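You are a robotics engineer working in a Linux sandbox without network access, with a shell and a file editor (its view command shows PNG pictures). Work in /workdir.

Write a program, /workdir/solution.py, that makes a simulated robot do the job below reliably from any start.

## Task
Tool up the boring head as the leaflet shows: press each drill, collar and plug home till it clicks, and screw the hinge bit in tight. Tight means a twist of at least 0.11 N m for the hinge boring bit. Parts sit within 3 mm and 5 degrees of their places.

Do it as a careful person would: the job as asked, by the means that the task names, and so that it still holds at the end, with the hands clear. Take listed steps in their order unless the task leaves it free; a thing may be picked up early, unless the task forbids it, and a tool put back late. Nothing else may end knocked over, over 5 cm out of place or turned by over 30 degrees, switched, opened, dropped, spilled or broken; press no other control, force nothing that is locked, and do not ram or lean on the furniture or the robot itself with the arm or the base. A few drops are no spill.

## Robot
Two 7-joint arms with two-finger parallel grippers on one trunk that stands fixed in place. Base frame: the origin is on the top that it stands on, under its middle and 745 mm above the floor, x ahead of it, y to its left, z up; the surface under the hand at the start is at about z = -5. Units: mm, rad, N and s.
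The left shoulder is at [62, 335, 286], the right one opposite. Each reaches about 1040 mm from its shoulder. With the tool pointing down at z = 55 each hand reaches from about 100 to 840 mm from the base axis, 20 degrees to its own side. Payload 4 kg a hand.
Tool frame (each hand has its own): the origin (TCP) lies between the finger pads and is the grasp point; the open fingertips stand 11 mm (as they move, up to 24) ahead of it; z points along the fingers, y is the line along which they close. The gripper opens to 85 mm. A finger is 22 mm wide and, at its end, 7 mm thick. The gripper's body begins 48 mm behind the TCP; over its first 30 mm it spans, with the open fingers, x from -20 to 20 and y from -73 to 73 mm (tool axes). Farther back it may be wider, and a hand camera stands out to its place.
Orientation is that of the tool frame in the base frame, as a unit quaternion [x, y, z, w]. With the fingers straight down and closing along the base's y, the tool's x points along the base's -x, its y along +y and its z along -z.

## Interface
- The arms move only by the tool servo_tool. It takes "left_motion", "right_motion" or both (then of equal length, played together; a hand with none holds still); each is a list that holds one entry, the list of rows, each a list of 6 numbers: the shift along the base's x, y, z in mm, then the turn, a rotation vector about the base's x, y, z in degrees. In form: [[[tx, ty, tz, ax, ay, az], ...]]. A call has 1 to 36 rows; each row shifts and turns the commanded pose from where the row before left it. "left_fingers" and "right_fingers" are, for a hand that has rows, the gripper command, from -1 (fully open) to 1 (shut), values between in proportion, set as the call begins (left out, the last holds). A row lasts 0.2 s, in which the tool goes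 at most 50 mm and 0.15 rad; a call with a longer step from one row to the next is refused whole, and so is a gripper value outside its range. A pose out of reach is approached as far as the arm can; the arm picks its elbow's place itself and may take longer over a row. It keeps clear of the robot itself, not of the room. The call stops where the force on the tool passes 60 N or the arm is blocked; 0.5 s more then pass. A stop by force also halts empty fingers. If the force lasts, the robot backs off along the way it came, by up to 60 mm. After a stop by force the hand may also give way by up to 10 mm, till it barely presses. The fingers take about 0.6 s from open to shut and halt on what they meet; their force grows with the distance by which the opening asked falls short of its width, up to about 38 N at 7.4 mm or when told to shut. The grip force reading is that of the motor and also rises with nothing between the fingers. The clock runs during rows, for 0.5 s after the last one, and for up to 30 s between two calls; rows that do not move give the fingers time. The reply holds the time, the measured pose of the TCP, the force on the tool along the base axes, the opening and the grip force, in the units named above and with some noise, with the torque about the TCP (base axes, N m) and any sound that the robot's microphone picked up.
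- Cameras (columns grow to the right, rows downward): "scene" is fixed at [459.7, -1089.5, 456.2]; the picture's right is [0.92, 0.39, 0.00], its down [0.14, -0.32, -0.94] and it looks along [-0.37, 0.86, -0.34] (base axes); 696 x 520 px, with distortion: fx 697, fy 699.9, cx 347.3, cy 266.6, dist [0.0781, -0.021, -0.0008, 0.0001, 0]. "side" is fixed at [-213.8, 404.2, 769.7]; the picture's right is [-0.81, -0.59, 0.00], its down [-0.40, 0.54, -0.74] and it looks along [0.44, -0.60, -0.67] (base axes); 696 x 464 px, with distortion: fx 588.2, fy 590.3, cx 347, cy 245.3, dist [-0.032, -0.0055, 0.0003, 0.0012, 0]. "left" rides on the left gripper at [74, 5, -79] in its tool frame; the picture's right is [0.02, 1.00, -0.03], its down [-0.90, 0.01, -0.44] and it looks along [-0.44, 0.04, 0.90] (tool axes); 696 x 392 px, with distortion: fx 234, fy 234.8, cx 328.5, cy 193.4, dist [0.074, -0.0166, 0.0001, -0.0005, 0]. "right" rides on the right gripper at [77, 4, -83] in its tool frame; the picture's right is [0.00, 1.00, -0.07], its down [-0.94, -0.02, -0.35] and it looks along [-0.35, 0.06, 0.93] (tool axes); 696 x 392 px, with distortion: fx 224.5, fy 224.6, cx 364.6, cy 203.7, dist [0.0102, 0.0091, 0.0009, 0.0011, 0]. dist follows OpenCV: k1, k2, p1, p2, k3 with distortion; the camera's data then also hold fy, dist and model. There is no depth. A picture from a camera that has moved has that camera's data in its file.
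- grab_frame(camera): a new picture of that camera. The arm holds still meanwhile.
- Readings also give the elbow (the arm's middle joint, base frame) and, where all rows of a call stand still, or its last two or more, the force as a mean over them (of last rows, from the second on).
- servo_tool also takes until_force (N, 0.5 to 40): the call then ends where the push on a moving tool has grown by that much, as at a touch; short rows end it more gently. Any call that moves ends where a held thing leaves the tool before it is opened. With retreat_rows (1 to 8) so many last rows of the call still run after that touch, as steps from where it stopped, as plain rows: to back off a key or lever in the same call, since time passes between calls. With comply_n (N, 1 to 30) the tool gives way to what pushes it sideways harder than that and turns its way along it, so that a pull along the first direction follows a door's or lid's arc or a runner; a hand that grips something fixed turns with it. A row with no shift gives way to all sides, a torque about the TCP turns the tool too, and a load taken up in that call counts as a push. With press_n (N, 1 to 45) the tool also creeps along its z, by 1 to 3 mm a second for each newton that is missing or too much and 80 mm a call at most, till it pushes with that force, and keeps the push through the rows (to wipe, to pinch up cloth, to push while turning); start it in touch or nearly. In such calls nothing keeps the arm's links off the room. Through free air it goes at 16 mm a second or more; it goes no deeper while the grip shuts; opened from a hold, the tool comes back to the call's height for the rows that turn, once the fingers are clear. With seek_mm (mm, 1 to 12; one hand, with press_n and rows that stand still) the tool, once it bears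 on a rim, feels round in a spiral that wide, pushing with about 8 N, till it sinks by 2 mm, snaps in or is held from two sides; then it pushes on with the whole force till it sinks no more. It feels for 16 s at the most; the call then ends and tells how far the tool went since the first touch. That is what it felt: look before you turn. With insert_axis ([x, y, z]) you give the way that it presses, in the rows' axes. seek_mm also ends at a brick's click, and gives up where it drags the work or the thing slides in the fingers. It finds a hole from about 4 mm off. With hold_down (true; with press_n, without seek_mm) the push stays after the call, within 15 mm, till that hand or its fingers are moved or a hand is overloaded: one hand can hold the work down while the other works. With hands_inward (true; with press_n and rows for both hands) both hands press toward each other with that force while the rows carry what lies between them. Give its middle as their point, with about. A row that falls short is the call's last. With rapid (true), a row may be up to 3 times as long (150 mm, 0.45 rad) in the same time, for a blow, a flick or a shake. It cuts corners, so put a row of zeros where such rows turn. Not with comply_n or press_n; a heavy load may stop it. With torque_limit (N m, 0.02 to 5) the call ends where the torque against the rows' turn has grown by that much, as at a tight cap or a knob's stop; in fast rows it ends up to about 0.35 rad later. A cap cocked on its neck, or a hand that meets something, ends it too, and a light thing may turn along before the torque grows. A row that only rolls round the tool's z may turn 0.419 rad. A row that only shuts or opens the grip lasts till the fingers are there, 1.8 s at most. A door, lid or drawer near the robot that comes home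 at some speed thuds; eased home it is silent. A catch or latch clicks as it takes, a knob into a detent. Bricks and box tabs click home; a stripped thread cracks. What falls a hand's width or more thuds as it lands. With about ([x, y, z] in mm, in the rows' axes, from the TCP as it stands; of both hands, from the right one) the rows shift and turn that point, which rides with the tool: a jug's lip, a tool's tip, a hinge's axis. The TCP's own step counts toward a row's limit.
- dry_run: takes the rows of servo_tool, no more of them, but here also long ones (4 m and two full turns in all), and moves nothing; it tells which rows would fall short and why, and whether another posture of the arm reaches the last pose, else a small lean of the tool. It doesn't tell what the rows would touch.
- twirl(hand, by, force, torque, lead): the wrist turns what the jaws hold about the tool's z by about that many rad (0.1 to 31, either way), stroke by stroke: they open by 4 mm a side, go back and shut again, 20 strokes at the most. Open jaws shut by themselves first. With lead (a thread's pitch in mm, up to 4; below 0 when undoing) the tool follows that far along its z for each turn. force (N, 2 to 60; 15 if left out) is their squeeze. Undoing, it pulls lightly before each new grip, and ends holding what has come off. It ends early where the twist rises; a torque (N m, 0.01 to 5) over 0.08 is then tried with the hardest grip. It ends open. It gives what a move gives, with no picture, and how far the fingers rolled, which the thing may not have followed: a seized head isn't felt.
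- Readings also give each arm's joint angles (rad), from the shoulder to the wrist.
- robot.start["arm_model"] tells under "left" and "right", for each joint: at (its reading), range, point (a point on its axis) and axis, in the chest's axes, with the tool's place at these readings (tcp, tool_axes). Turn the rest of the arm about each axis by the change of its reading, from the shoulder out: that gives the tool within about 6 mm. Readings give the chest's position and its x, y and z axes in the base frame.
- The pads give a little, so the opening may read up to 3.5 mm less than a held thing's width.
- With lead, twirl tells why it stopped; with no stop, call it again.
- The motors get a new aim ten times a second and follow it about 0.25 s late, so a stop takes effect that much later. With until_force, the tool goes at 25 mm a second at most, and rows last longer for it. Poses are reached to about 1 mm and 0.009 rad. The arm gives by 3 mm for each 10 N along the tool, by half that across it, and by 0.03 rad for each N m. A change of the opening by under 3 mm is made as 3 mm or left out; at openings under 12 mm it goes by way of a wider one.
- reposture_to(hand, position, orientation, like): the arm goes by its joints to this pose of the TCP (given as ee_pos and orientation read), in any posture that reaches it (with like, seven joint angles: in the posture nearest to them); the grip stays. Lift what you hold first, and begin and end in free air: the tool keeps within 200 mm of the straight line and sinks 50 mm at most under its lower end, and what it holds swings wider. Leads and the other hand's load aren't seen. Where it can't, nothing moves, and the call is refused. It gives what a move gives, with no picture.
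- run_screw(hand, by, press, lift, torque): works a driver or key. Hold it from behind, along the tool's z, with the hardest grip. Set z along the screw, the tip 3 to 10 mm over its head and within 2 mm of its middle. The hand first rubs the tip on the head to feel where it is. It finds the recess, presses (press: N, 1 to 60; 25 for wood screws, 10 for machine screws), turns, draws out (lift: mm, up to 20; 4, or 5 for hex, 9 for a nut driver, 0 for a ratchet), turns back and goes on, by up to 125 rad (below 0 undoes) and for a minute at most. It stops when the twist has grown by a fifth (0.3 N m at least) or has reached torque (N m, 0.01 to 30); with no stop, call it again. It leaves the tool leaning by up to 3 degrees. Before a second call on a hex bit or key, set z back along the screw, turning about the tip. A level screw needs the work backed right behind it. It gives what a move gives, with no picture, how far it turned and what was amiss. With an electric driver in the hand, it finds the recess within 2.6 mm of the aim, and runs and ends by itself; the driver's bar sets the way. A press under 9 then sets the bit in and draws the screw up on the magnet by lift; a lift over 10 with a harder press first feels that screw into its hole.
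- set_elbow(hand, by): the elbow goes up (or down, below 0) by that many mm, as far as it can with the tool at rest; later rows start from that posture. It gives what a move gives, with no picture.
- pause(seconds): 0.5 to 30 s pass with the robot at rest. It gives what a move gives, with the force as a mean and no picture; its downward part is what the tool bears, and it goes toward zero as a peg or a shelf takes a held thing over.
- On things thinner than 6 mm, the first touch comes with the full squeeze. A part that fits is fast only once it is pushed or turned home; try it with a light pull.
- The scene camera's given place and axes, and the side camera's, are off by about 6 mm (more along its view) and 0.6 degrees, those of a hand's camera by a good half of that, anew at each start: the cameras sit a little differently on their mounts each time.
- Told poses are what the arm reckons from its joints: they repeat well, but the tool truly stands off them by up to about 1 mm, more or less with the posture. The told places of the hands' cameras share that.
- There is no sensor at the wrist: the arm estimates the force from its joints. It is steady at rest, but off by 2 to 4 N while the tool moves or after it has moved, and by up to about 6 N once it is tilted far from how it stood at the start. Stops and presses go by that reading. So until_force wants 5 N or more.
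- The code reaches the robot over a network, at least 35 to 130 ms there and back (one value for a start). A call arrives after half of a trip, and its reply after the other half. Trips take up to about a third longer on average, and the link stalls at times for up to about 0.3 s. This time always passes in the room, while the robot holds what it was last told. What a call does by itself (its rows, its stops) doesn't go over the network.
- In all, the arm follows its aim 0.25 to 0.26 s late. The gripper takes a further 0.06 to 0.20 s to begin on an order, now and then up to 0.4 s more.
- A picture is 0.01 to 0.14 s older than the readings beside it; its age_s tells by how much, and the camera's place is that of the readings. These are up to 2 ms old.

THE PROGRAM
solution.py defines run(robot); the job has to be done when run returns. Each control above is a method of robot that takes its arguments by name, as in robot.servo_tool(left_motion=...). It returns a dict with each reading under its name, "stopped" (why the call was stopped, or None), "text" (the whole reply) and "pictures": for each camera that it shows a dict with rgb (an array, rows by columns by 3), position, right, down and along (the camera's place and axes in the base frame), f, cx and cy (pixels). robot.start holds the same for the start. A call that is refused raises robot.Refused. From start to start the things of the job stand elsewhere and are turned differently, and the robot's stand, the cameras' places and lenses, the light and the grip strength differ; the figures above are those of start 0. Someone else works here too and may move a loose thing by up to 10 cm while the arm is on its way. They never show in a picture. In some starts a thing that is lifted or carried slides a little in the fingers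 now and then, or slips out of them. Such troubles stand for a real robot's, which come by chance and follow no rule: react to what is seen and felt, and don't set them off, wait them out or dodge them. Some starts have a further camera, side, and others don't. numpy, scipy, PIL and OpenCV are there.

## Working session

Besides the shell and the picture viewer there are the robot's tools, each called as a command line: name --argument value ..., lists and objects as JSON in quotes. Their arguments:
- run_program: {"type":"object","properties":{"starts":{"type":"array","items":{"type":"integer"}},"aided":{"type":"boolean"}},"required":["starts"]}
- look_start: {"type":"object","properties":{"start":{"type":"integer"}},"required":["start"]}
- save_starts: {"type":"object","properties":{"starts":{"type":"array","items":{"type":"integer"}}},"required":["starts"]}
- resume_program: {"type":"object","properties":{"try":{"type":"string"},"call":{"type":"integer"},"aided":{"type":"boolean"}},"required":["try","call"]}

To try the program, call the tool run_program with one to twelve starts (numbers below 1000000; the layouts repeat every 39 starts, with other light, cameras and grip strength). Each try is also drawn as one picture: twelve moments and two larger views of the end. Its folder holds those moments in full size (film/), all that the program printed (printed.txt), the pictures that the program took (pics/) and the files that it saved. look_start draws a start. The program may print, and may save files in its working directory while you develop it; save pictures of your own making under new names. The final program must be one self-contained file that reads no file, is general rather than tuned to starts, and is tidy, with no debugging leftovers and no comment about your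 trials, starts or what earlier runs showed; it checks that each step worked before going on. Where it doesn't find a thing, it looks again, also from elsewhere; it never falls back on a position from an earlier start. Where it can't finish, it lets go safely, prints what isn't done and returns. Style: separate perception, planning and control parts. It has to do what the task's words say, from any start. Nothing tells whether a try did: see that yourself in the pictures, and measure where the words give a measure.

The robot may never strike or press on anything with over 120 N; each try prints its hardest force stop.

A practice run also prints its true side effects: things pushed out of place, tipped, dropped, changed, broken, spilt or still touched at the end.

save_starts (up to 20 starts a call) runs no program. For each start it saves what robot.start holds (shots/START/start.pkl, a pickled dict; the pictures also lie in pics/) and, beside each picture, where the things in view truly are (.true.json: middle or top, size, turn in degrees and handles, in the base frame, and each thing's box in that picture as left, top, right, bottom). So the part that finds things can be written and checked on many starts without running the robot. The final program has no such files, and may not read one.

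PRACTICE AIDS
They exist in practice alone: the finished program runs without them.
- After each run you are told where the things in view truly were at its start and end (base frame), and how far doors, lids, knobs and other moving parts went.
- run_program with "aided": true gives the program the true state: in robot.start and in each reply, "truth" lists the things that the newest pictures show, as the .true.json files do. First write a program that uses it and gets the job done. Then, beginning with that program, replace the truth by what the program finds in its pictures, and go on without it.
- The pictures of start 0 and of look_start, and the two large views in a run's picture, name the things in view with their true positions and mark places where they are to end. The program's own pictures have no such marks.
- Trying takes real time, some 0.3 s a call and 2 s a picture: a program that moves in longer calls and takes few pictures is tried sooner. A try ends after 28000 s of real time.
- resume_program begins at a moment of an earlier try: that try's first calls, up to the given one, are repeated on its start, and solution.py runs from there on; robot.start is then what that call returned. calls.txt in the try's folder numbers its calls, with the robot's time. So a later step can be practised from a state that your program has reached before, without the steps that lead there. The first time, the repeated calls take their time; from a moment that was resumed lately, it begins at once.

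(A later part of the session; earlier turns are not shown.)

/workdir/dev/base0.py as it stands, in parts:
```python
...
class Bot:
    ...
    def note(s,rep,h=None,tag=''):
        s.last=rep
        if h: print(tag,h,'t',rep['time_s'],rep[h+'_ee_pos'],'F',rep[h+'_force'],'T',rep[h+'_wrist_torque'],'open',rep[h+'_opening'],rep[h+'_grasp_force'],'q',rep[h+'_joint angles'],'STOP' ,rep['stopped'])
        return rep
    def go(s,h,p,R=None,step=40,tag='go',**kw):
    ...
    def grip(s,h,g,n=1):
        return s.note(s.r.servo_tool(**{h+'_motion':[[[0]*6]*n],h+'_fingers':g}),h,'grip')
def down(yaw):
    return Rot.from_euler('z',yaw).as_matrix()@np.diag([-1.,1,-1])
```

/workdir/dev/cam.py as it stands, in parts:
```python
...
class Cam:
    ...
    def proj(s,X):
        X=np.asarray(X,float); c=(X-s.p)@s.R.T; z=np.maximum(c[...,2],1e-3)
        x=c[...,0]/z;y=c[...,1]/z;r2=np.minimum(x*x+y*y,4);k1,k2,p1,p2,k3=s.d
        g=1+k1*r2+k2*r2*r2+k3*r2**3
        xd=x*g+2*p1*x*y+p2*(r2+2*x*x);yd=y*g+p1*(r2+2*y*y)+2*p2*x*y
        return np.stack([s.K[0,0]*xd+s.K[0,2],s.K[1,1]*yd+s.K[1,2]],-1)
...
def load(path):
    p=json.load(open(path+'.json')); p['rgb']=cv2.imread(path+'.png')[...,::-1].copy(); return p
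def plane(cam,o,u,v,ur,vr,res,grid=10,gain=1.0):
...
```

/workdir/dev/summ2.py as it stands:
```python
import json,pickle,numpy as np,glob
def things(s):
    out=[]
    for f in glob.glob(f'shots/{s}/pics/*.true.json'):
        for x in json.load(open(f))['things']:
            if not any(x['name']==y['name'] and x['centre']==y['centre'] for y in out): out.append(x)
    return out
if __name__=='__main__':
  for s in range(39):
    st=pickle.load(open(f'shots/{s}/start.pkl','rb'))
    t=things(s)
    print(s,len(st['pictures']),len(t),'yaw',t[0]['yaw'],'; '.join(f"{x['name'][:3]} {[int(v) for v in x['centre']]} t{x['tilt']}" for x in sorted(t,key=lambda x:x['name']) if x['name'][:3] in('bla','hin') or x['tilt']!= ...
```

View /workdir/view/a.png

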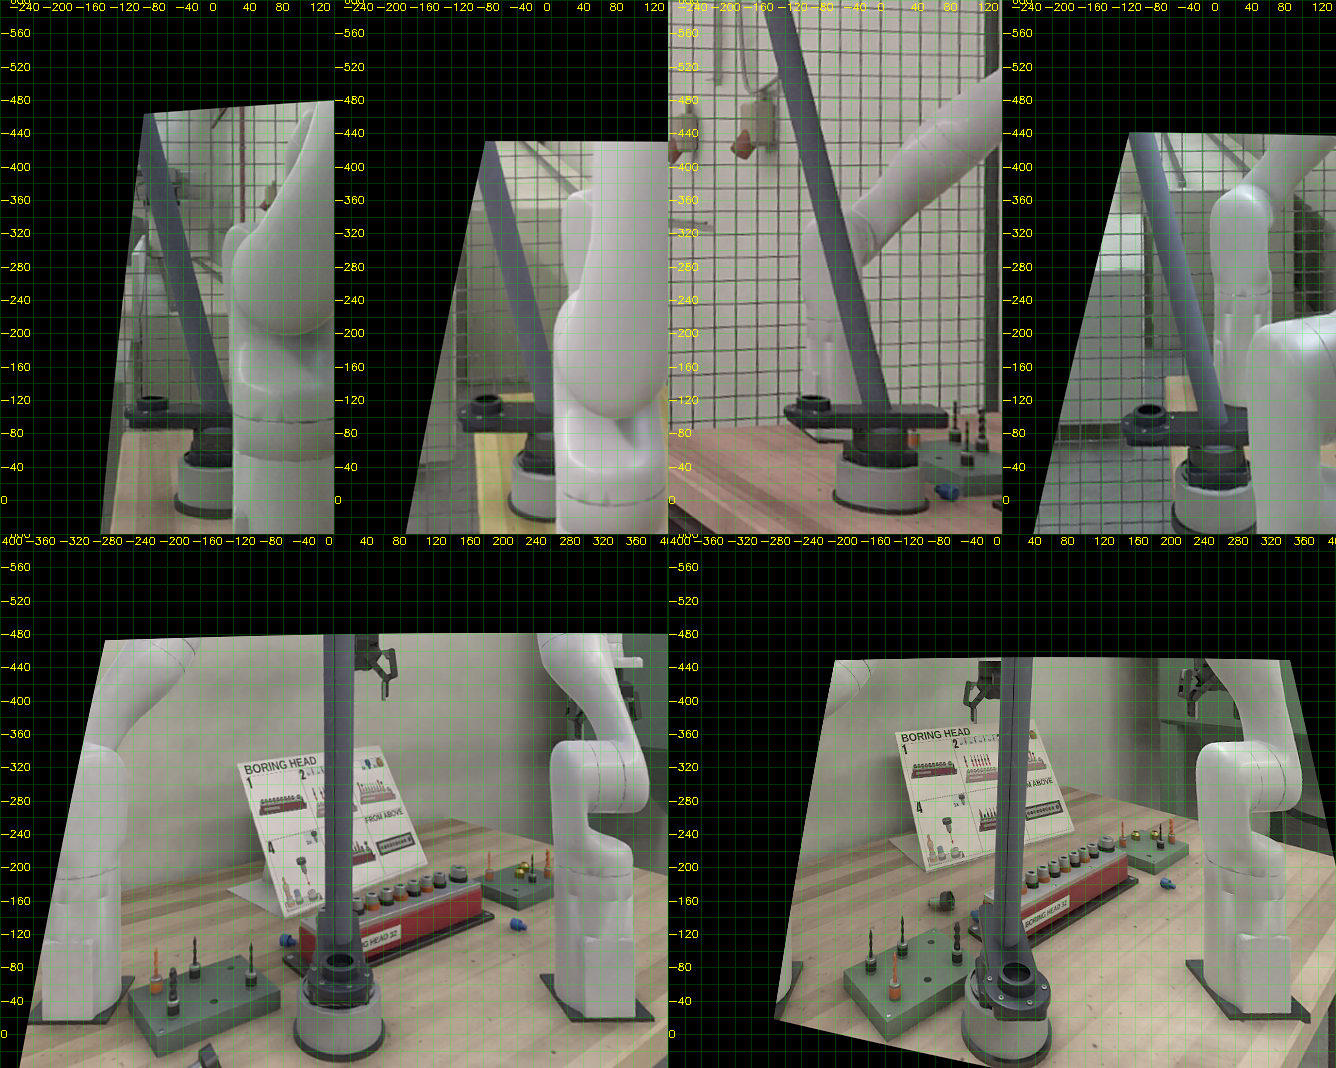

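```bash
cd /workdir; mkdir -p src; cat > src/a_common.py <<'E'
"""Tools up a boring head: drills, blanking plugs, countersink collars and a hinge bit.

Units are mm, rad, N and s; everything is in the robot's base frame unless said otherwise.
The file has four parts: perception, planning, control, and the job that ties them together.
"""
import copy
from dataclasses import dataclass, field

import cv2
import numpy as np
from scipy import ndimage
from scipy.optimize import least_squares
from scipy.spatial.transform import Rotation

UP = np.array([0.0, 0.0, 1.0])


class Setback(Exception):
    """A step did not work out; the job may look again and retry."""


def unit(v):
    v = np.asarray(v, float)
    return v / np.maximum(np.linalg.norm(v, axis=-1, keepdims=True), 1e-12)


def norm(v):
    return np.linalg.norm(v, axis=-1)


def turn(rotvec):
    return Rotation.from_rotvec(rotvec).as_matrix()


def rotvec_of(matrix):
    return Rotation.from_matrix(matrix).as_rotvec()


def heading(angle):
    return np.array([np.cos(angle), np.sin(angle), 0.0])


def angle_between(a, b):
    return float(np.arccos(np.clip(unit(a) @ unit(b), -1.0, 1.0)))


def swing(a, b):
    """The shortest rotation that takes direction a to direction b."""
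    return turn(unit(np.cross(a, b)) * angle_between(a, b))


def axes_about(z):
    """Some right-handed axes (as columns) whose third is z."""
    x = unit(np.cross([0.0, 1.0, 0.0] if abs(z[2]) > 0.7 else UP, z))
    return np.column_stack([x, np.cross(z, x), z])


@dataclass
class Pose:
    """A rigid frame: its origin p and its axes R (as columns)."""
    p: np.ndarray
    R: np.ndarray

    def world(self, local):
        return np.asarray(local, float) @ self.R.T + self.p

    def local(self, world):
        return (np.asarray(world, float) - self.p) @ self.R

    def shifted(self, by):
        return Pose(self.p + by, self.R)

    def turned(self, rotation, about):
        return Pose(about + rotation @ (self.p - about), rotation @ self.R)


E
cat > src/d_kin.py <<'E'
# ======================================================================================
# Planning
# ======================================================================================

def fingertip_reach(opening):
    """How far the fingertips stand ahead of the TCP at this opening."""
    link = 57.15
    return 24.3 - link + np.sqrt(link ** 2 - (opening / 2 - 5.5) ** 2)


def zyz_angles(R):
    """Both sets of z-y-z Euler angles of a stack of rotations."""
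    first = np.stack([np.arctan2(R[:, 1, 2], R[:, 0, 2]), np.arccos(np.clip(R[:, 2, 2], -1, 1)),
                      np.arctan2(R[:, 2, 1], -R[:, 2, 0])], axis=1)
    return first, first * [1, -1, 1] + [np.pi, 0, np.pi]


class ArmModel:
    """Forward and inverse kinematics of one arm, for stacks of postures."""
    LIMIT_MARGIN = 0.05

    def __init__(self, start, hand):
        told = start["arm_model"][hand]
        chest = Pose(np.array(start["chest position"]), np.array(start["chest axes"]).T)
        self.low, self.high = np.array(told["range"]).T
        self.points = chest.world(told["point"])
        self.axes = unit(np.array(told["axis"]) @ chest.R.T)
        tool_axes = Rotation.from_matrix(chest.R @ np.array(told["tool_axes"]).T).as_matrix()
        self.tool = Pose(chest.world(told["tcp"]), tool_axes)
        p, R, points, axes = self.chain(-np.array([told["at"]]))
        self.tool, self.points, self.axes = Pose(p[0], R[0]), points[0], axes[0]
        self.signs = np.sign(self.axes.sum(axis=1))
        self.shoulder = np.append(self.points[0, :2], self.points[1, 2])
        self.upper, self.fore, self.hand = np.diff([*self.points[1::2, 2], self.tool.p[2]])

    def chain(self, q):
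        """TCP places, tool axes, joint points and joint axes for postures q (n by 7)."""
        R = np.tile(np.eye(3), (len(q), 1, 1))
        t = np.zeros((len(q), 3))
        points, axes = [], []
        for point, axis, angle in zip(self.points, self.axes, q.T):
            points.append(R @ point + t)
            axes.append(R @ axis)
            R = R @ turn(angle[:, None] * axis)
            t = points[-1] - R @ point
        return R @ self.tool.p + t, R @ self.tool.R, np.stack(points, 1), np.stack(axes, 1)

    def pose(self, q):
        p, R, _, _ = self.chain(q[None])
        return Pose(p[0], R[0])

    def slack(self, q):
        """The distance of each posture from its nearest joint limit."""
        return np.minimum(q - self.low, self.high - q).min(axis=-1)

    def converge(self, q, goal, rounds=6):
        """Brings postures to a pose by least motion; tells which got there within the limits."""
        for _ in range(rounds + 1):
            p, R, points, axes = self.chain(q)
            error = np.hstack([(goal.p - p) / 300, rotvec_of(goal.R @ R.transpose(0, 2, 1))])
            if np.abs(error).max() < 2e-4:
                break
            J = np.concatenate([np.cross(axes, p[:, None] - points) / 300, axes], axis=2)
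            gram = J.transpose(0, 2, 1) @ J + 1e-4 * np.eye(6)
            q = q + np.clip((J @ np.linalg.solve(gram, error[..., None]))[..., 0], -0.3, 0.3)
        return q, (norm(error) < 2e-3) & (self.slack(q) > self.LIMIT_MARGIN)

    def postures(self, goal):
        """Postures that reach a pose, spread over the elbow's circle and both flips."""
        line = goal.p - self.hand * goal.R[:, 2] - self.shoulder
        span, along = norm(line), unit(line)
        bend = (span ** 2 - self.upper ** 2 - self.fore ** 2) / (2 * self.upper * self.fore)
        if not np.cos(self.high[3]) - 0.02 < bend < np.cos(0.3):
            return np.zeros((0, 7))
        foot = (span ** 2 + self.upper ** 2 - self.fore ** 2) / (2 * span)
        side = unit(np.cross(UP, along))
        swivel = np.radians(np.arange(-90, 91, 15))[:, None]
        outward = np.cos(swivel) * np.cross(along, side) + np.sin(swivel) * side
        elbow = foot * along + np.sqrt(self.upper ** 2 - foot ** 2) * outward
        hinge = unit(np.cross(elbow, line - elbow))
        upper = np.stack([np.cross(hinge, unit(elbow)), hinge, unit(elbow)], axis=2)
        fore = upper @ turn([0, np.arccos(bend), 0])
        wrist = fore.transpose(0, 2, 1) @ goal.R @ self.tool.R.T
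        middle = np.full((len(elbow), 1), np.arccos(bend))
        q = np.vstack([np.hstack([a, middle, b])
                       for a in zyz_angles(upper) for b in zyz_angles(wrist)])
        q = (q * self.signs + np.pi) % (2 * np.pi) - np.pi
        q = q[self.slack(q) > 0]
        if not len(q):
            return q
        q, good = self.converge(q, goal)
        return q[good]


E
cat > dev/t.py <<'E'
import pickle,re,time
exec(open('src/a_common.py').read()+open('src/d_kin.py').read())
np.set_printoptions(suppress=True,precision=2,linewidth=200)
st=pickle.load(open('shots/2/start.pkl','rb'))
A={h:ArmModel(st,h) for h in('left','right')}
for h,a in A.items(): print(a.points.T,a.axes.T,a.tool,a.signs,a.upper,a.fore,a.hand,sep='\n')
es=[]
for l in open('runs/005_start2/printed.txt'):
    m=re.match(r'go (\w+) t \S+ (\[.*?\]).* q (\[.*?\])',l)
    if m: es.append(A[m[1]].pose(np.array(eval(m[3]))).p-eval(m[2]))
print(np.abs(es).max(0),np.std(es,0))
t=time.time();q=A['right'].postures(Pose(np.array([400,-200,100.]),np.diag([-1.,1,-1])));print(len(q),time.time()-t);print(q[::4])
E
python3 dev/t.py
```

```text
[[  59.97   59.95   59.95   59.95   59.91   59.97   59.97]
 [ 330.22  335.62  342.01  335.63  329.17  329.    328.95]
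 [ 157.6   285.9   496.32  706.66  915.09 1021.04 1188.44]]
[[ 0. -0.  0. -0.  0. -0.  0.]
 [ 0.  1.  0.  1.  0.  1.  0.]
 [-1.  0.  1. -0.  1. -0.  1.]]
Pose(p=array([  59.91,  329.01, 1330.54]), R=array([[-1.,  0.,  0.],
       [-0., -1.,  0.],
       [ 0.,  0.,  1.]]))
[-1.  1.  1.  1.  1.  1.  1.]
420.76411257992424
314.37181887777274
309.50271442694725
[[  60.23   60.23   60.25   60.2    60.14   60.15   60.18]
 [-329.78 -335.15 -341.52 -335.12 -328.79 -328.56 -328.44]
 [ 157.6   285.9   496.31  706.64  915.12 1021.04 1188.54]]
[[ 0. -0.  0. -0. -0. -0. -0.]
 [ 0.  1.  0.  1.  0.  1.  0.]
 [ 1.  0. -1.  0. -1.  0. -1.]]
Pose(p=array([  60.2 , -328.43, 1330.54]), R=array([[-1.,  0.,  0.],
       [-0., -1., -0.],
       [ 0., -0.,  1.]]))
[ 1.  1. -1.  1. -1.  1. -1.]
420.7409259488835
314.40337250608536
309.5001472042111
[0.85 1.08 0.53] [0.28 0.32 0.25]
45 0.0015218257904052734
[[-0.43  1.37 -1.78  2.05  1.29  1.65  1.49]
 [-0.28  0.65 -0.93  2.05  0.73  0.81  2.05]
 [ 1.18  0.76  1.26  2.11 -0.9   0.99 -2.56]
 [-0.43  1.37 -1.78  2.05 -1.85 -1.65 -1.66]
 [-0.28  0.65 -0.93  2.06 -2.41 -0.8  -1.09]
 [ 1.18  0.76  1.26  2.1   2.24 -0.99  0.58]
 [ 2.66 -1.37  1.35  2.1   1.28  1.66  1.49]
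 [ 2.79 -0.63  2.2   2.1   0.74  0.78  2.08]
 [-1.95 -1.14 -1.49  2.05 -1.15  1.44 -2.29]
 [ 2.62 -0.99  1.71  2.11 -2.04 -1.18 -1.45]
 [-2.17 -0.62 -2.19  2.06  2.44 -0.83  0.4 ]
 [-1.98 -1.32 -1.32  2.05  1.91 -1.67  0.93]]
```

```bash
cd /workdir; cat dev/base0.py > solution.py; cat >> solution.py <<'E'
import sys,time
def run(robot):
    sys.stdout=open('log.txt','w',buffering=1)
    b=Bot(robot)
    P=np.array([[249.3,-69.9,81.],[265.86,-96.8,81],[282.56,-123.93,81],[299.08,-150.92,81],[315.67,-177.98,81.1],[332.21,-204.95,81.2],[348.75,-231.96,81.2],[365.29,-258.87,81.4],[381.71,-285.86,81.6],[408.54,-329.74,81.6]])
    h='right'
    def fing(o): return 1-o/42.5
    def show(rep): print('   ',{k:v for k,v in rep.items() if not k.startswith(('left_','right_','chest','truth','text','pictures','time'))}, [l for l in rep['text'].split('\n') if not l.startswith(('left_','right_','chest','time'))])
    R=down(np.radians(-58.5))
    Rl=down(np.radians(-80))@Rot.from_euler('y',-80,degrees=True).as_matrix()
    b.go('left',[400,200,380])
    rep=robot.reposture_to(hand='left',position=[345,-45,310],orientation=list(Rot.from_matrix(Rl).as_quat()));b.note(rep,'left');show(rep)
    def present():
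        b.go(h,[380,-160,250],down(np.radians(10)));robot.grab_frame(camera='left');robot.grab_frame(camera='right')
        b.go(h,[380,-160,250],down(np.radians(100)));robot.grab_frame(camera='left')
        b.go(h,[400,-260,250],R)
    def insert(p,z0,off,n):
        b.go(h,[p[0]+off,p[1],z0+30],R);b.go(h,[p[0]+off,p[1],z0+3],R);b.go(h,[p[0]+off,p[1],z0+3],R);robot.grab_frame(camera='right')
        for i in range(n):
            rep=b.note(robot.servo_tool(right_motion=[[[0,0,-1,0,0,0]]*2]),h,'dn');show(rep)
            if abs(rep['right_force'][2])>42:break
        robot.grab_frame(camera='right')
    b.grip(h,fing(34))
    b.go(h,[500,-409,130],R);robot.grab_frame(camera='right')
    b.go(h,[500,-409,16.5+26],R,step=15);robot.grab_frame(camera='right')
    show(b.grip(h,1))
    b.go(h,[500,-409,80],R,step=8);b.go(h,[500,-409,250],R)
    present()
    insert(P[7],81.4+26+20,0,22)
    show(b.grip(h,fing(34)));b.go(h,[*P[7][:2],220],R)
    b.go(h,[505,-452,220],R);b.go(h,[505,-452,100],R);b.go(h,[505,-452,16.5+26],R,step=15)
    show(b.grip(h,1));b.go(h,[505,-452,250],R)
    present()
    insert(P[7],81.4+26+61,0,36)
    show(b.grip(h,fing(34)));b.go(h,[*P[7][:2],220],R)
    b.go(h,[400,-230,190],down(np.radians(31))@Rot.from_euler('y',-40,degrees=True).as_matrix());robot.grab_frame(camera='right')
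E
```

```text
(no output)
```

run_program --starts '[2]' --aided true

```text
start 2: the program ran to its end; ended at 93 s after 73 calls; force stops 0; side effects: none; picture: runs/006_start2/film.png
truly, at the start (base frame, mm): thin black drill middle [161.0, 145.0, 38.0], turned -59.0 degrees; thin orange drill middle [475.0, -489.0, 38.0], turned -59.0 degrees; thin black drill middle [107.0, 112.0, 38.0], turned -59.0 degrees; thin orange drill middle [164.0, 19.0, 38.0], turned -59.0 degrees; thin black drill middle [503.0, -535.0, 38.0], turned -59.0 degrees; thick black drill middle [190.0, 99.0, 38.0], turned -59.0 degrees; thick orange drill middle [500.0, -409.0, 38.0], turned -59.0 degrees; countersink collar middle [505.0, -452.0, 26.0], turned -37.0 degrees; countersink collar middle [532.0, -496.0, 26.0], turned -59.0 degrees; blanking plug middle [186.0, 223.0, 1.0], turned -59.0 degrees; blanking plug middle [388.0, -151.0, 1.0], turned 125.0 degrees; hinge boring bit middle [189.0, -138.0, 4.0], turned -161.0 degrees; boring head leaflet middle [655.0, -143.0, 132.0], turned -64.0 degrees
truly, at the end (base frame, mm): thin black drill middle [161.0, 145.0, 38.0], turned -59.0 degrees; thin orange drill middle [475.0, -489.0, 38.0], turned -59.0 degrees; thin black drill middle [107.0, 112.0, 38.0], turned -59.0 degrees; thin orange drill middle [164.0, 19.0, 38.0], turned -59.0 degrees; thin black drill middle [503.0, -535.0, 38.0], turned -59.0 degrees; thick black drill middle [190.0, 99.0, 38.0], turned -59.0 degrees; thick orange drill middle [365.0, -259.0, 104.0], turned -58.0 degrees; countersink collar middle [455.0, -431.0, 26.0], turned -48.0 degrees; countersink collar middle [532.0, -496.0, 26.0], turned -59.0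 degrees; blanking plug middle [186.0, 223.0, 1.0], turned -59.0 degrees; blanking plug middle [388.0, -151.0, 1.0], turned 125.0 degrees; hinge boring bit middle [189.0, -138.0, 4.0], turned -161.0 degrees; boring head leaflet middle [655.0, -143.0, 132.0], turned -64.0 degrees
```

```bash
cd /workdir; d=$(ls -d runs/* | tail -1); ls $d $d/pics | grep -v json | tr '\n' ' '; grep -v "^    {'stopped': None} \[\]" $d/log.txt | sed 's/ q \[.*\] STOP None//; s/ T \[[^]]*\]//; s/right t //' | cut -c1-260
```

```text
runs/006_start2: calls.txt film film.png log.txt pics printed.txt solution.py  runs/006_start2/pics: 000_left.png 000_right.png 000_scene.png 000_side.png 006_right.png 009_right.png 015_left.png 016_right.png 018_left.png 024_right.png 049_right.png 060_left.png 061_right.png 064_left.png 070_right.png 083_right.png 088_right.png go left t 1.2 [399.5, 201.1, 380.0] F [0.6, -0.2, 0.3] open 85.2 0.1
 left t 9.2 [345.2, -44.8, 309.6] F [1.1, -1.9, 1.4] open 85.2 0.1
grip 10.6 [455.7, -297.0, 289.7] F [0.6, 0.7, 0.2] open 33.6 0.0
go 12.8 [499.1, -409.3, 129.4] F [0.7, -1.2, 0.4] open 33.6 0.0
go 14.8 [500.3, -408.9, 42.4] F [-1.4, -1.5, -0.5] open 33.6 0.0
grip 16.1 [500.3, -408.9, 42.8] F [-1.1, -1.6, -0.1] open 15.6 58.5
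    {'stopped': None, "right joints allow a turn about the tool's z of": [6.283, -1.745]} ["right joints allow a turn about the tool's z of: [6.283, -1.745]"]
go 17.7 [499.5, -408.7, 80.2] F [-1.3, -1.0, -3.2] open 15.6 58.7
go 19.4 [500.0, -409.4, 250.2] F [0.8, -1.1, -3.6] open 15.6 58.9
go 21.8 [380.2, -159.0, 250.3] F [-0.8, -0.6, -0.3] open 15.6 58.5
go 25.0 [378.6, -160.6, 248.7] F [1.1, 0.3, -1.9] open 15.6 59.1
go 29.8 [402.3, -261.0, 251.4] F [-1.1, 0.1, -1.8] open 15.6 58.5
go 31.1 [365.2, -258.7, 157.7] F [1.5, -1.4, -1.5] open 15.6 59.2
go 31.9 [365.8, -258.7, 130.3] F [-0.6, -1.5, -2.2] open 15.6 59.5
go 32.8 [365.8, -258.9, 130.8] F [-0.4, -1.4, -2.1] open 15.6 58.8
dn 33.9 [365.4, -259.4, 128.8] F [-1.9, 1.6, -1.7] open 15.6 58.5
    {'stopped': None, "right joints allow a turn about the tool's z of": [6.283, -2.618]} ["right joints allow a turn about the tool's z of: [6.283, -2.618]"]
dn 34.9 [365.3, -259.2, 127.0] F [-0.3, -0.6, 0.4] open 15.6 58.6
    {'stopped': None, "right joints allow a turn about the tool's z of": [6.283, -2.618]} ["right joints allow a turn about the tool's z of: [6.283, -2.618]"]
dn 35.9 [365.2, -259.0, 125.1] F [0.1, -0.3, -0.1] open 15.6 59.0
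    {'stopped': None, "right joints allow a turn about the tool's z of": [6.283, -2.618]} ["right joints allow a turn about the tool's z of: [6.283, -2.618]"]
dn 36.9 [365.1, -258.9, 122.4] F [-1.3, -2.1, 0.6] open 15.6 58.9
    {'stopped': None, "right joints allow a turn about the tool's z of": [6.283, -2.618]} ["right joints allow a turn about the tool's z of: [6.283, -2.618]"]
dn 37.9 [364.7, -258.8, 120.8] F [-0.3, 0.9, -0.1] open 15.6 58.5
    {'stopped': None, "right joints allow a turn about the tool's z of": [6.283, -2.618]} ["right joints allow a turn about the tool's z of: [6.283, -2.618]"]
dn 39.0 [364.6, -259.0, 118.7] F [-1.6, 1.1, 1.6] open 15.6 58.3
    {'stopped': None, "right joints allow a turn about the tool's z of": [6.283, -2.618]} ["right joints allow a turn about the tool's z of: [6.283, -2.618]"]
dn 40.0 [364.8, -258.8, 116.8] F [-0.3, 1.8, 1.0] open 15.6 58.8
    {'stopped': None, "right joints allow a turn about the tool's z of": [6.283, -2.618]} ["right joints allow a turn about the tool's z of: [6.283, -2.618]"]
dn 41.0 [364.9, -258.9, 114.8] F [-0.7, 0.6, -1.1] open 15.6 58.8
    {'stopped': None, "right joints allow a turn about the tool's z of": [6.283, -2.618]} ["right joints allow a turn about the tool's z of: [6.283, -2.618]"]
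dn 42.0 [364.8, -258.7, 112.6] F [-2.5, 0.0, -0.7] open 15.6 58.5
    {'stopped': None, "right joints allow a turn about the tool's z of": [6.283, -2.618]} ["right joints allow a turn about the tool's z of: [6.283, -2.618]"]
dn 43.0 [364.8, -258.8, 110.9] F [-0.9, 2.4, -0.9] open 15.6 58.4
    {'stopped': None, "right joints allow a turn about the tool's z of": [6.283, -2.618]} ["right joints allow a turn about the tool's z of: [6.283, -2.618]"]
dn 44.0 [364.7, -258.7, 109.7] F [-0.6, -1.4, 1.9] open 15.6 58.9
    {'stopped': None, "right joints allow a turn about the tool's z of": [6.283, -2.618]} ["right joints allow a turn about the tool's z of: [6.283, -2.618]"]
dn 45.0 [364.7, -258.8, 109.6] F [-1.3, -0.3, 5.5] open 15.6 59.3
    {'stopped': None, "right joints allow a turn about the tool's z of": [6.283, -2.618]} ["right joints allow a turn about the tool's z of: [6.283, -2.618]"]
dn 46.0 [364.9, -258.7, 109.5] F [-1.7, 0.2, 11.0] open 15.6 58.6
    {'stopped': None, "right joints allow a turn about the tool's z of": [6.283, -2.618]} ["right joints allow a turn about the tool's z of: [6.283, -2.618]"]
dn 47.0 [364.7, -258.3, 108.4] F [-3.5, -0.7, 14.2] open 15.6 58.6
    {'stopped': None, "right joints allow a turn about the tool's z of": [6.283, -2.618], 'heard': 'snap'} ["right joints allow a turn about the tool's z of: [6.283, -2.618]", 'heard: snap']
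dn 48.1 [364.7, -258.3, 108.4] F [-3.9, -2.1, 19.3] open 15.6 58.8
    {'stopped': None, "right joints allow a turn about the tool's z of": [6.283, -2.618]} ["right joints allow a turn about the tool's z of: [6.283, -2.618]"]
dn 49.1 [364.7, -258.3, 108.4] F [-4.8, -2.7, 24.6] open 15.6 58.9
    {'stopped': None, "right joints allow a turn about the tool's z of": [6.283, -2.618]} ["right joints allow a turn about the tool's z of: [6.283, -2.618]"]
dn 50.1 [364.7, -258.3, 108.4] F [-5.6, -3.4, 30.2] open 15.6 58.9
    {'stopped': None, "right joints allow a turn about the tool's z of": [6.283, -2.618]} ["right joints allow a turn about the tool's z of: [6.283, -2.618]"]
dn 51.1 [364.7, -258.3, 108.4] F [-6.5, -4.1, 35.6] open 15.6 58.9
    {'stopped': None, "right joints allow a turn about the tool's z of": [6.283, -2.618]} ["right joints allow a turn about the tool's z of: [6.283, -2.618]"]
dn 52.1 [364.7, -258.3, 108.4] F [-7.7, -5.2, 41.1] open 15.6 59.0
    {'stopped': None, "right joints allow a turn about the tool's z of": [6.283, -2.618]} ["right joints allow a turn about the tool's z of: [6.283, -2.618]"]
dn 53.1 [364.7, -258.3, 108.4] F [-8.3, -6.1, 46.5] open 15.6 58.8
    {'stopped': None, "right joints allow a turn about the tool's z of": [6.283, -2.618]} ["right joints allow a turn about the tool's z of: [6.283, -2.618]"]
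grip 54.7 [364.7, -258.4, 108.4] F [-0.3, -1.3, 0.0] open 34.3 0.0
    {'stopped': None, "right joints allow a turn about the tool's z of": [6.283, -2.618]} ["right joints allow a turn about the tool's z of: [6.283, -2.618]"]
go 55.9 [364.9, -260.1, 202.5] F [-0.6, -1.6, -1.0] open 34.3 0.1
go 57.9 [505.9, -452.5, 219.4] F [-0.7, -1.0, -1.2] open 34.3 0.1
go 59.2 [504.7, -450.5, 100.0] F [-2.4, -0.9, 0.3] open 34.3 0.0
go 60.6 [505.1, -453.0, 42.4] F [-0.5, -0.4, 1.6] open 34.3 0.1
grip 61.8 [505.1, -452.9, 42.4] F [-0.5, -0.4, 1.4] open 0.0 41.1
    {'stopped': None, "right joints allow a turn about the tool's z of": [6.283, -1.745]} ["right joints allow a turn about the tool's z of: [6.283, -1.745]"]
go 63.6 [504.8, -451.9, 251.3] F [-0.4, -1.1, -0.3] open 0.0 41.7
go 66.1 [380.2, -160.5, 249.5] F [-1.8, -2.0, -0.4] open 0.0 41.3
go 69.5 [379.4, -160.4, 248.6] F [-0.8, -2.5, 0.0] open 0.0 41.3
go 74.2 [400.9, -260.9, 251.6] F [-3.5, -0.6, -0.4] open 0.0 41.3
go 75.2 [364.5, -258.7, 198.5] F [-2.0, -1.9, 1.1] open 0.0 41.1
go 76.0 [365.4, -258.8, 171.5] F [1.2, -3.0, 0.6] open 0.0 41.6
go 76.9 [365.5, -258.8, 171.0] F [1.3, -1.4, 0.7] open 0.0 41.6
dn 78.0 [365.5, -258.5, 169.4] F [-1.6, -2.0, 0.8] open 0.0 41.7
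    {'stopped': None, "right joints allow a turn about the tool's z of": [4.887, -2.618]} ["right joints allow a turn about the tool's z of: [4.887, -2.618]"]
dn 79.0 [365.8, -258.9, 167.4] F [-1.2, -0.4, 3.3] open 0.0 41.2
    {'stopped': None, "right joints allow a turn about the tool's z of": [4.887, -2.618]} ["right joints allow a turn about the tool's z of: [4.887, -2.618]"]
dn 80.0 [365.9, -258.9, 167.3] F [-1.7, -0.8, 7.0] open 0.0 41.5
    {'stopped': None, "right joints allow a turn about the tool's z of": [4.887, -2.618]} ["right joints allow a turn about the tool's z of: [4.887, -2.618]"]
dn 81.0 [365.9, -258.8, 167.1] F [-3.0, -1.5, 12.3] open 0.0 48.5
    {'stopped': None, "right joints allow a turn about the tool's z of": [4.887, -2.618]} ["right joints allow a turn about the tool's z of: [4.887, -2.618]"]
dn 82.0 [365.9, -258.8, 167.0] F [-3.9, -2.0, 17.6] open 0.0 48.7
    {'stopped': None, "right joints allow a turn about the tool's z of": [4.887, -2.618]} ["right joints allow a turn about the tool's z of: [4.887, -2.618]"]
dn 83.1 [365.9, -258.8, 167.0] F [-4.8, -2.8, 23.2] open 0.0 48.8
    {'stopped': None, "right joints allow a turn about the tool's z of": [4.887, -2.618]} ["right joints allow a turn about the tool's z of: [4.887, -2.618]"]
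dn 84.1 [365.9, -258.7, 166.9] F [-5.7, -3.5, 28.4] open 0.0 48.6
    {'stopped': None, "right joints allow a turn about the tool's z of": [4.887, -2.618]} ["right joints allow a turn about the tool's z of: [4.887, -2.618]"]
dn 85.1 [365.9, -258.7, 166.9] F [-6.5, -4.3, 33.9] open 0.0 48.9
    {'stopped': None, "right joints allow a turn about the tool's z of": [4.887, -2.618]} ["right joints allow a turn about the tool's z of: [4.887, -2.618]"]
dn 86.1 [366.0, -258.7, 167.0] F [-7.3, -5.0, 38.9] open 0.0 49.6
    {'stopped': None, "right joints allow a turn about the tool's z of": [4.887, -2.618]} ["right joints allow a turn about the tool's z of: [4.887, -2.618]"]
dn 87.1 [366.0, -258.7, 166.9] F [-8.5, -6.2, 45.8] open 0.0 49.1
    {'stopped': None, "right joints allow a turn about the tool's z of": [4.887, -2.618]} ["right joints allow a turn about the tool's z of: [4.887, -2.618]"]
grip 89.3 [366.0, -258.7, 167.5] F [-1.1, -1.2, -0.3] open 34.1 0.0
    {'stopped': None, "right joints allow a turn about the tool's z of": [4.887, -2.618]} ["right joints allow a turn about the tool's z of: [4.887, -2.618]"]
go 90.4 [365.1, -258.7, 203.8] F [0.0, -2.2, -2.7] open 34.1 0.0
go 93.2 [395.0, -234.2, 191.6] F [0.2, -1.0, 0.2] open 34.1 0.0
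```

```bash
cd /workdir; cat > dev/t.py <<'E'
import sys,pickle; sys.path.insert(0,'dev')
from cam import *
d='runs/006_start2/pics/'
def side(c,p,a,ur,vr,res=.2):
    p=np.array(p,float);a=np.array(a,float);u=np.cross(p-c.p,a);u/=np.linalg.norm(u)
    return plane(c,p,u,-a,ur,vr,res,5,.6)
ims=[side(Cam(load(d+'015_left')),[380.2,-159,224],[0,0,1],(-20,20),(-70,30)),side(Cam(load(d+'018_left')),[378.6,-160.6,222.5],[0,0,1],(-20,20),(-70,30))]
cs,P=pickle.load(open('dev/s2.pkl','rb'))
ims+=[side(cs[4],[475,-489,16.3],[0,0,1],(-20,20),(-70,30)),side(cs[4],[532,-496,16.3],[0,0,1],(-20,20),(-70,30))]
c=Cam(load('shots/2/pics/000_scene'))
ims+=[side(c,[532,-496,16.3],[0,0,1],(-75,35),(-70,30))]
a=np.hstack(ims)
b=np.hstack([cv2.resize(cv2.imread(d+n+'_right.png')[110:310,240:410],None,fx=2,fy=2,interpolation=cv2.INTER_CUBIC) for n in('009','016','024','049')])
b=(255*(b/255.)**.7).astype(np.uint8)
cv2.imwrite('view/a.png',np.vstack([a,b[:,:a.shape[1]]]))
E
python3 dev/t.py
```

```text
(no output)
```

View /workdir/view/a.png

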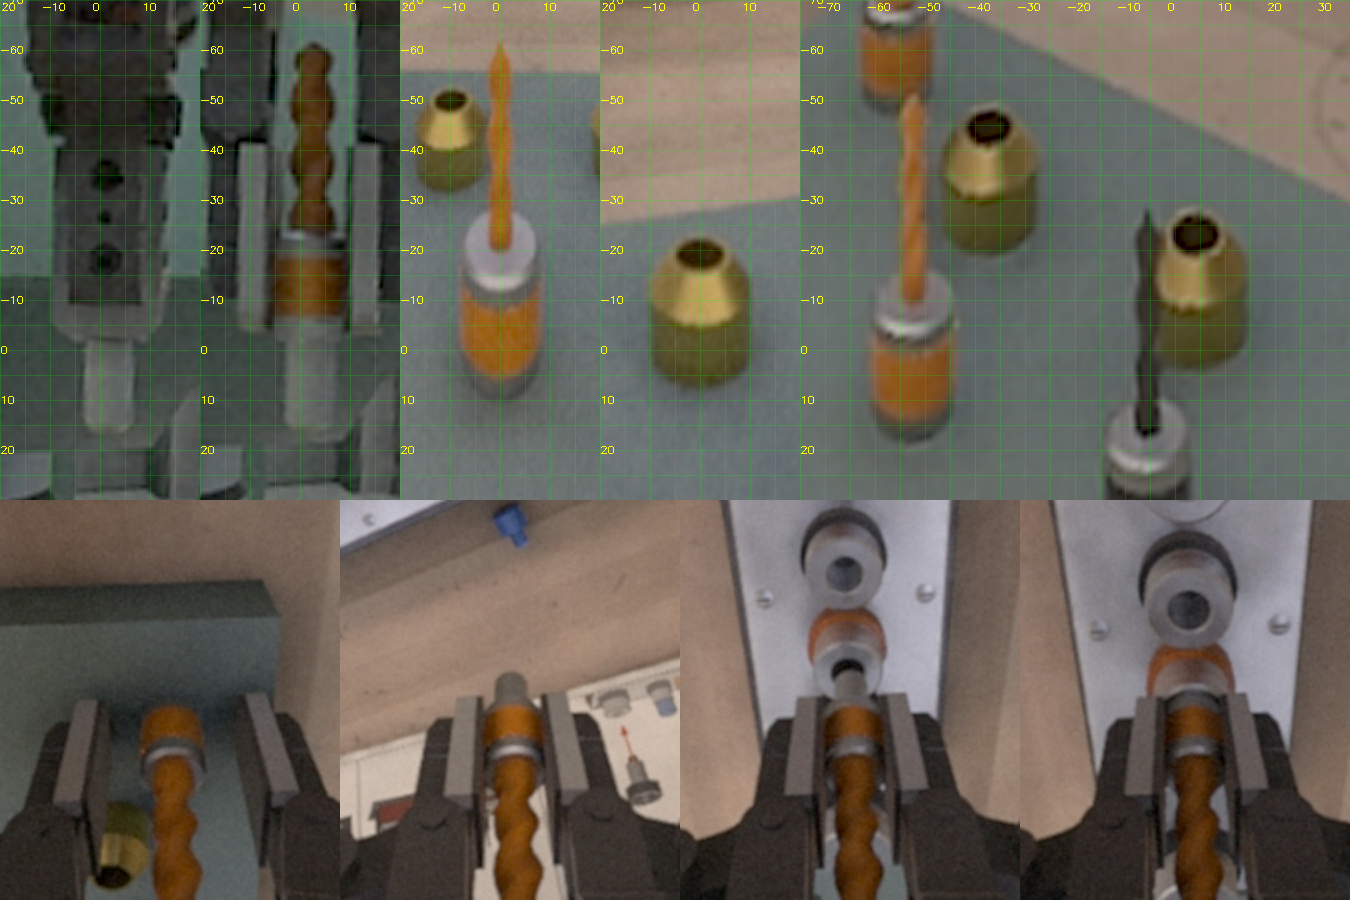

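```bash
cd /workdir; cat > dev/t.py <<'E'
import sys,pickle,copy; sys.path.insert(0,'dev')
from cam import *
from scipy.optimize import least_squares
from scipy.spatial.transform import Rotation as Rot
np.set_printoptions(suppress=True,precision=2,linewidth=200)
x=np.array([ 2.73,-1.15,-4.79,-2.08,-1.7,-6.9])
def corr(c):
    c=copy.copy(c);c.p=c.p+x[:3]@c.R;c.R=Rot.from_rotvec(x[3:6]/1000).as_matrix()@c.R;return c
c=corr(Cam(load('runs/003_start2/pics/006_right')))
cs,P=pickle.load(open('dev/s2.pkl','rb'))
def fr(p):
    o=np.array([p[0],p[1],p[6]]);a=np.radians(p[2]);u=np.array([np.cos(a),np.sin(a),0]);n=np.array([-np.sin(a),np.cos(a),0]);t=np.radians(p[3]);return o,u,n*np.cos(t)+[0,0,np.sin(t)]
def f(p):
    o,u,v=fr(p);w,h=p[4:6]
    def e(c,a,b,uv): return c.proj(o+a*w*u+b*h*v)-uv
    return np.concatenate([e(c,.5,0,(80,23)),e(c,-.5,0,(534,13)),e(cs[2],.5,0,(146,556-392)),e(cs[2],-.5,0,(449,560-392)),e(cs[8],.5,0,(762-696,153)),e(cs[8],-.5,0,(1047-696,201)),
      e(c,.5,p[7],(65,336)),e(c,-.5,p[8],(566,292)),e(cs[2],.5,p[9],(153,710-392)),e(c,p[10],1,(215,360)),e(c,p[11],1,(425,351)),e(cs[8],.5,p[12],(698-696,350))])
r=least_squares(f,[560,-190,-64,60,447,320,-9,.9,.8,.9,.2,-.2,.9]);print(r.x,np.abs(r.fun).max())
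o,u,v=fr(r.x)
a=plane(c,o,u*r.x[4]/400,-v*r.x[4]/400,(-220,220),(-310,20),.6,20)
u=P[9]-P[0];u[2]=0;u/=np.linalg.norm(u);v=np.array([-u[1],u[0],0])
b=plane(cs[1],P[8],u,-v,(-50,90),(-40,40),.22,10,.7)
c2=plane(cs[2],P[8],u,[0,0,-1],(-50,90),(-12,28.7),.22,10,.7)
b=np.vstack([b,c2]);b=cv2.copyMakeBorder(b,0,max(0,a.shape[0]-b.shape[0]),0,0,0)[:a.shape[0]]
cv2.imwrite('view/a.png',np.hstack([a,b]))
from summ2 import things
for s in range(0,39,3):
    t=things(s);D=np.array([x['centre'] for x in t if 'drill' in x['name']]);an=np.radians(t[0]['yaw']);B=np.array([[np.cos(an),np.sin(an),0],[-np.sin(an),np.cos(an),0]])
    L=D@B.T;L=L[np.argsort(L[:,0])];o=(L.max(0)+L.min(0))/2;lf=[x for x in t if 'leaf' in x['name']][0]
    print(s,t[0]['size'][2],(L-o).round().astype(int).tolist(),(B@lf['centre']-o).round(),lf['yaw']-t[0]['yaw'],(o@B).round()[:2],lf['foot_top_z'][0])
E
python3 dev/t.py
```

```text
[ 562.26 -189.28  -63.71   59.86  444.52  316.97   -2.14    0.91    0.86    0.68    0.22   -0.2     0.87] 5.296542090945962
0 76.0 [[-377, -29], [-376, 32], [-325, 32], [-272, -29], [274, 28], [326, -32], [377, -32]] [-85. 269.] -4.0 [ 217. -210.] -5.0
3 78.0 [[-378, 28], [-378, -33], [-326, 29], [-272, -33], [271, 33], [325, -29], [378, -28]] [-112.  273.] 13.0 [ 322. -174.] -2.0
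6 76.0 [[-377, -26], [-375, 33], [-324, 32], [-273, -27], [275, 28], [325, -32], [377, -33]] [ 30. 253.] -14.0 [ 243. -225.] -1.0
9 79.0 [[-379, 31], [-378, -31], [-325, 31], [-271, -31], [271, 31], [325, -31], [379, -31]] [ 14. 325.] -3.0 [ 280. -262.] -2.0
12 77.0 [[-377, -31], [-377, 30], [-325, 30], [-273, -30], [273, 31], [325, -30], [377, -30]] [ 24. 214.] -2.0 [ 300. -156.] -9.0
15 78.0 [[-378, 28], [-377, -33], [-325, 29], [-272, -32], [272, 33], [326, -28], [378, -27]] [ 97. 262.] -2.0 [ 315. -199.] -9.0
18 77.0 [[-378, 32], [-377, -29], [-324, 31], [-272, -30], [273, 30], [325, -31], [378, -32]] [-48. 239.] 10.0 [ 266. -263.] -4.0
21 78.0 [[-378, -27], [-378, 33], [-324, 33], [-273, -29], [273, 29], [325, -33], [378, -33]] [ 48. 239.] -5.0 [ 227. -143.] -9.0
24 77.0 [[-377, -28], [-377, 33], [-325, 32], [-273, -28], [273, 29], [325, -33], [377, -33]] [-65. 257.] -10.0 [ 218. -193.] -8.0
27 75.0 [[-376, -28], [-375, 33], [-324, 31], [-273, -28], [274, 28], [326, -32], [376, -33]] [ 82. 275.] 7.0 [233. -94.] -5.0
30 78.0 [[-378, 30], [-378, -31], [-325, 31], [-271, -31], [272, 31], [325, -30], [378, -30]] [-63. 216.] -5.0 [ 263. -201.] -3.0
33 77.0 [[-377, -30], [-377, 31], [-325, 30], [-273, -30], [272, 30], [325, -30], [377, -31]] [ 36. 276.] 2.0 [ 284. -171.] -5.0
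36 79.0 [[-379, -28], [-378, 34], [-324, 33], [-271, -29], [272, 29], [325, -34], [379, -34]] [132. 314.] -4.0 [ 305. -170.] -2.0
```

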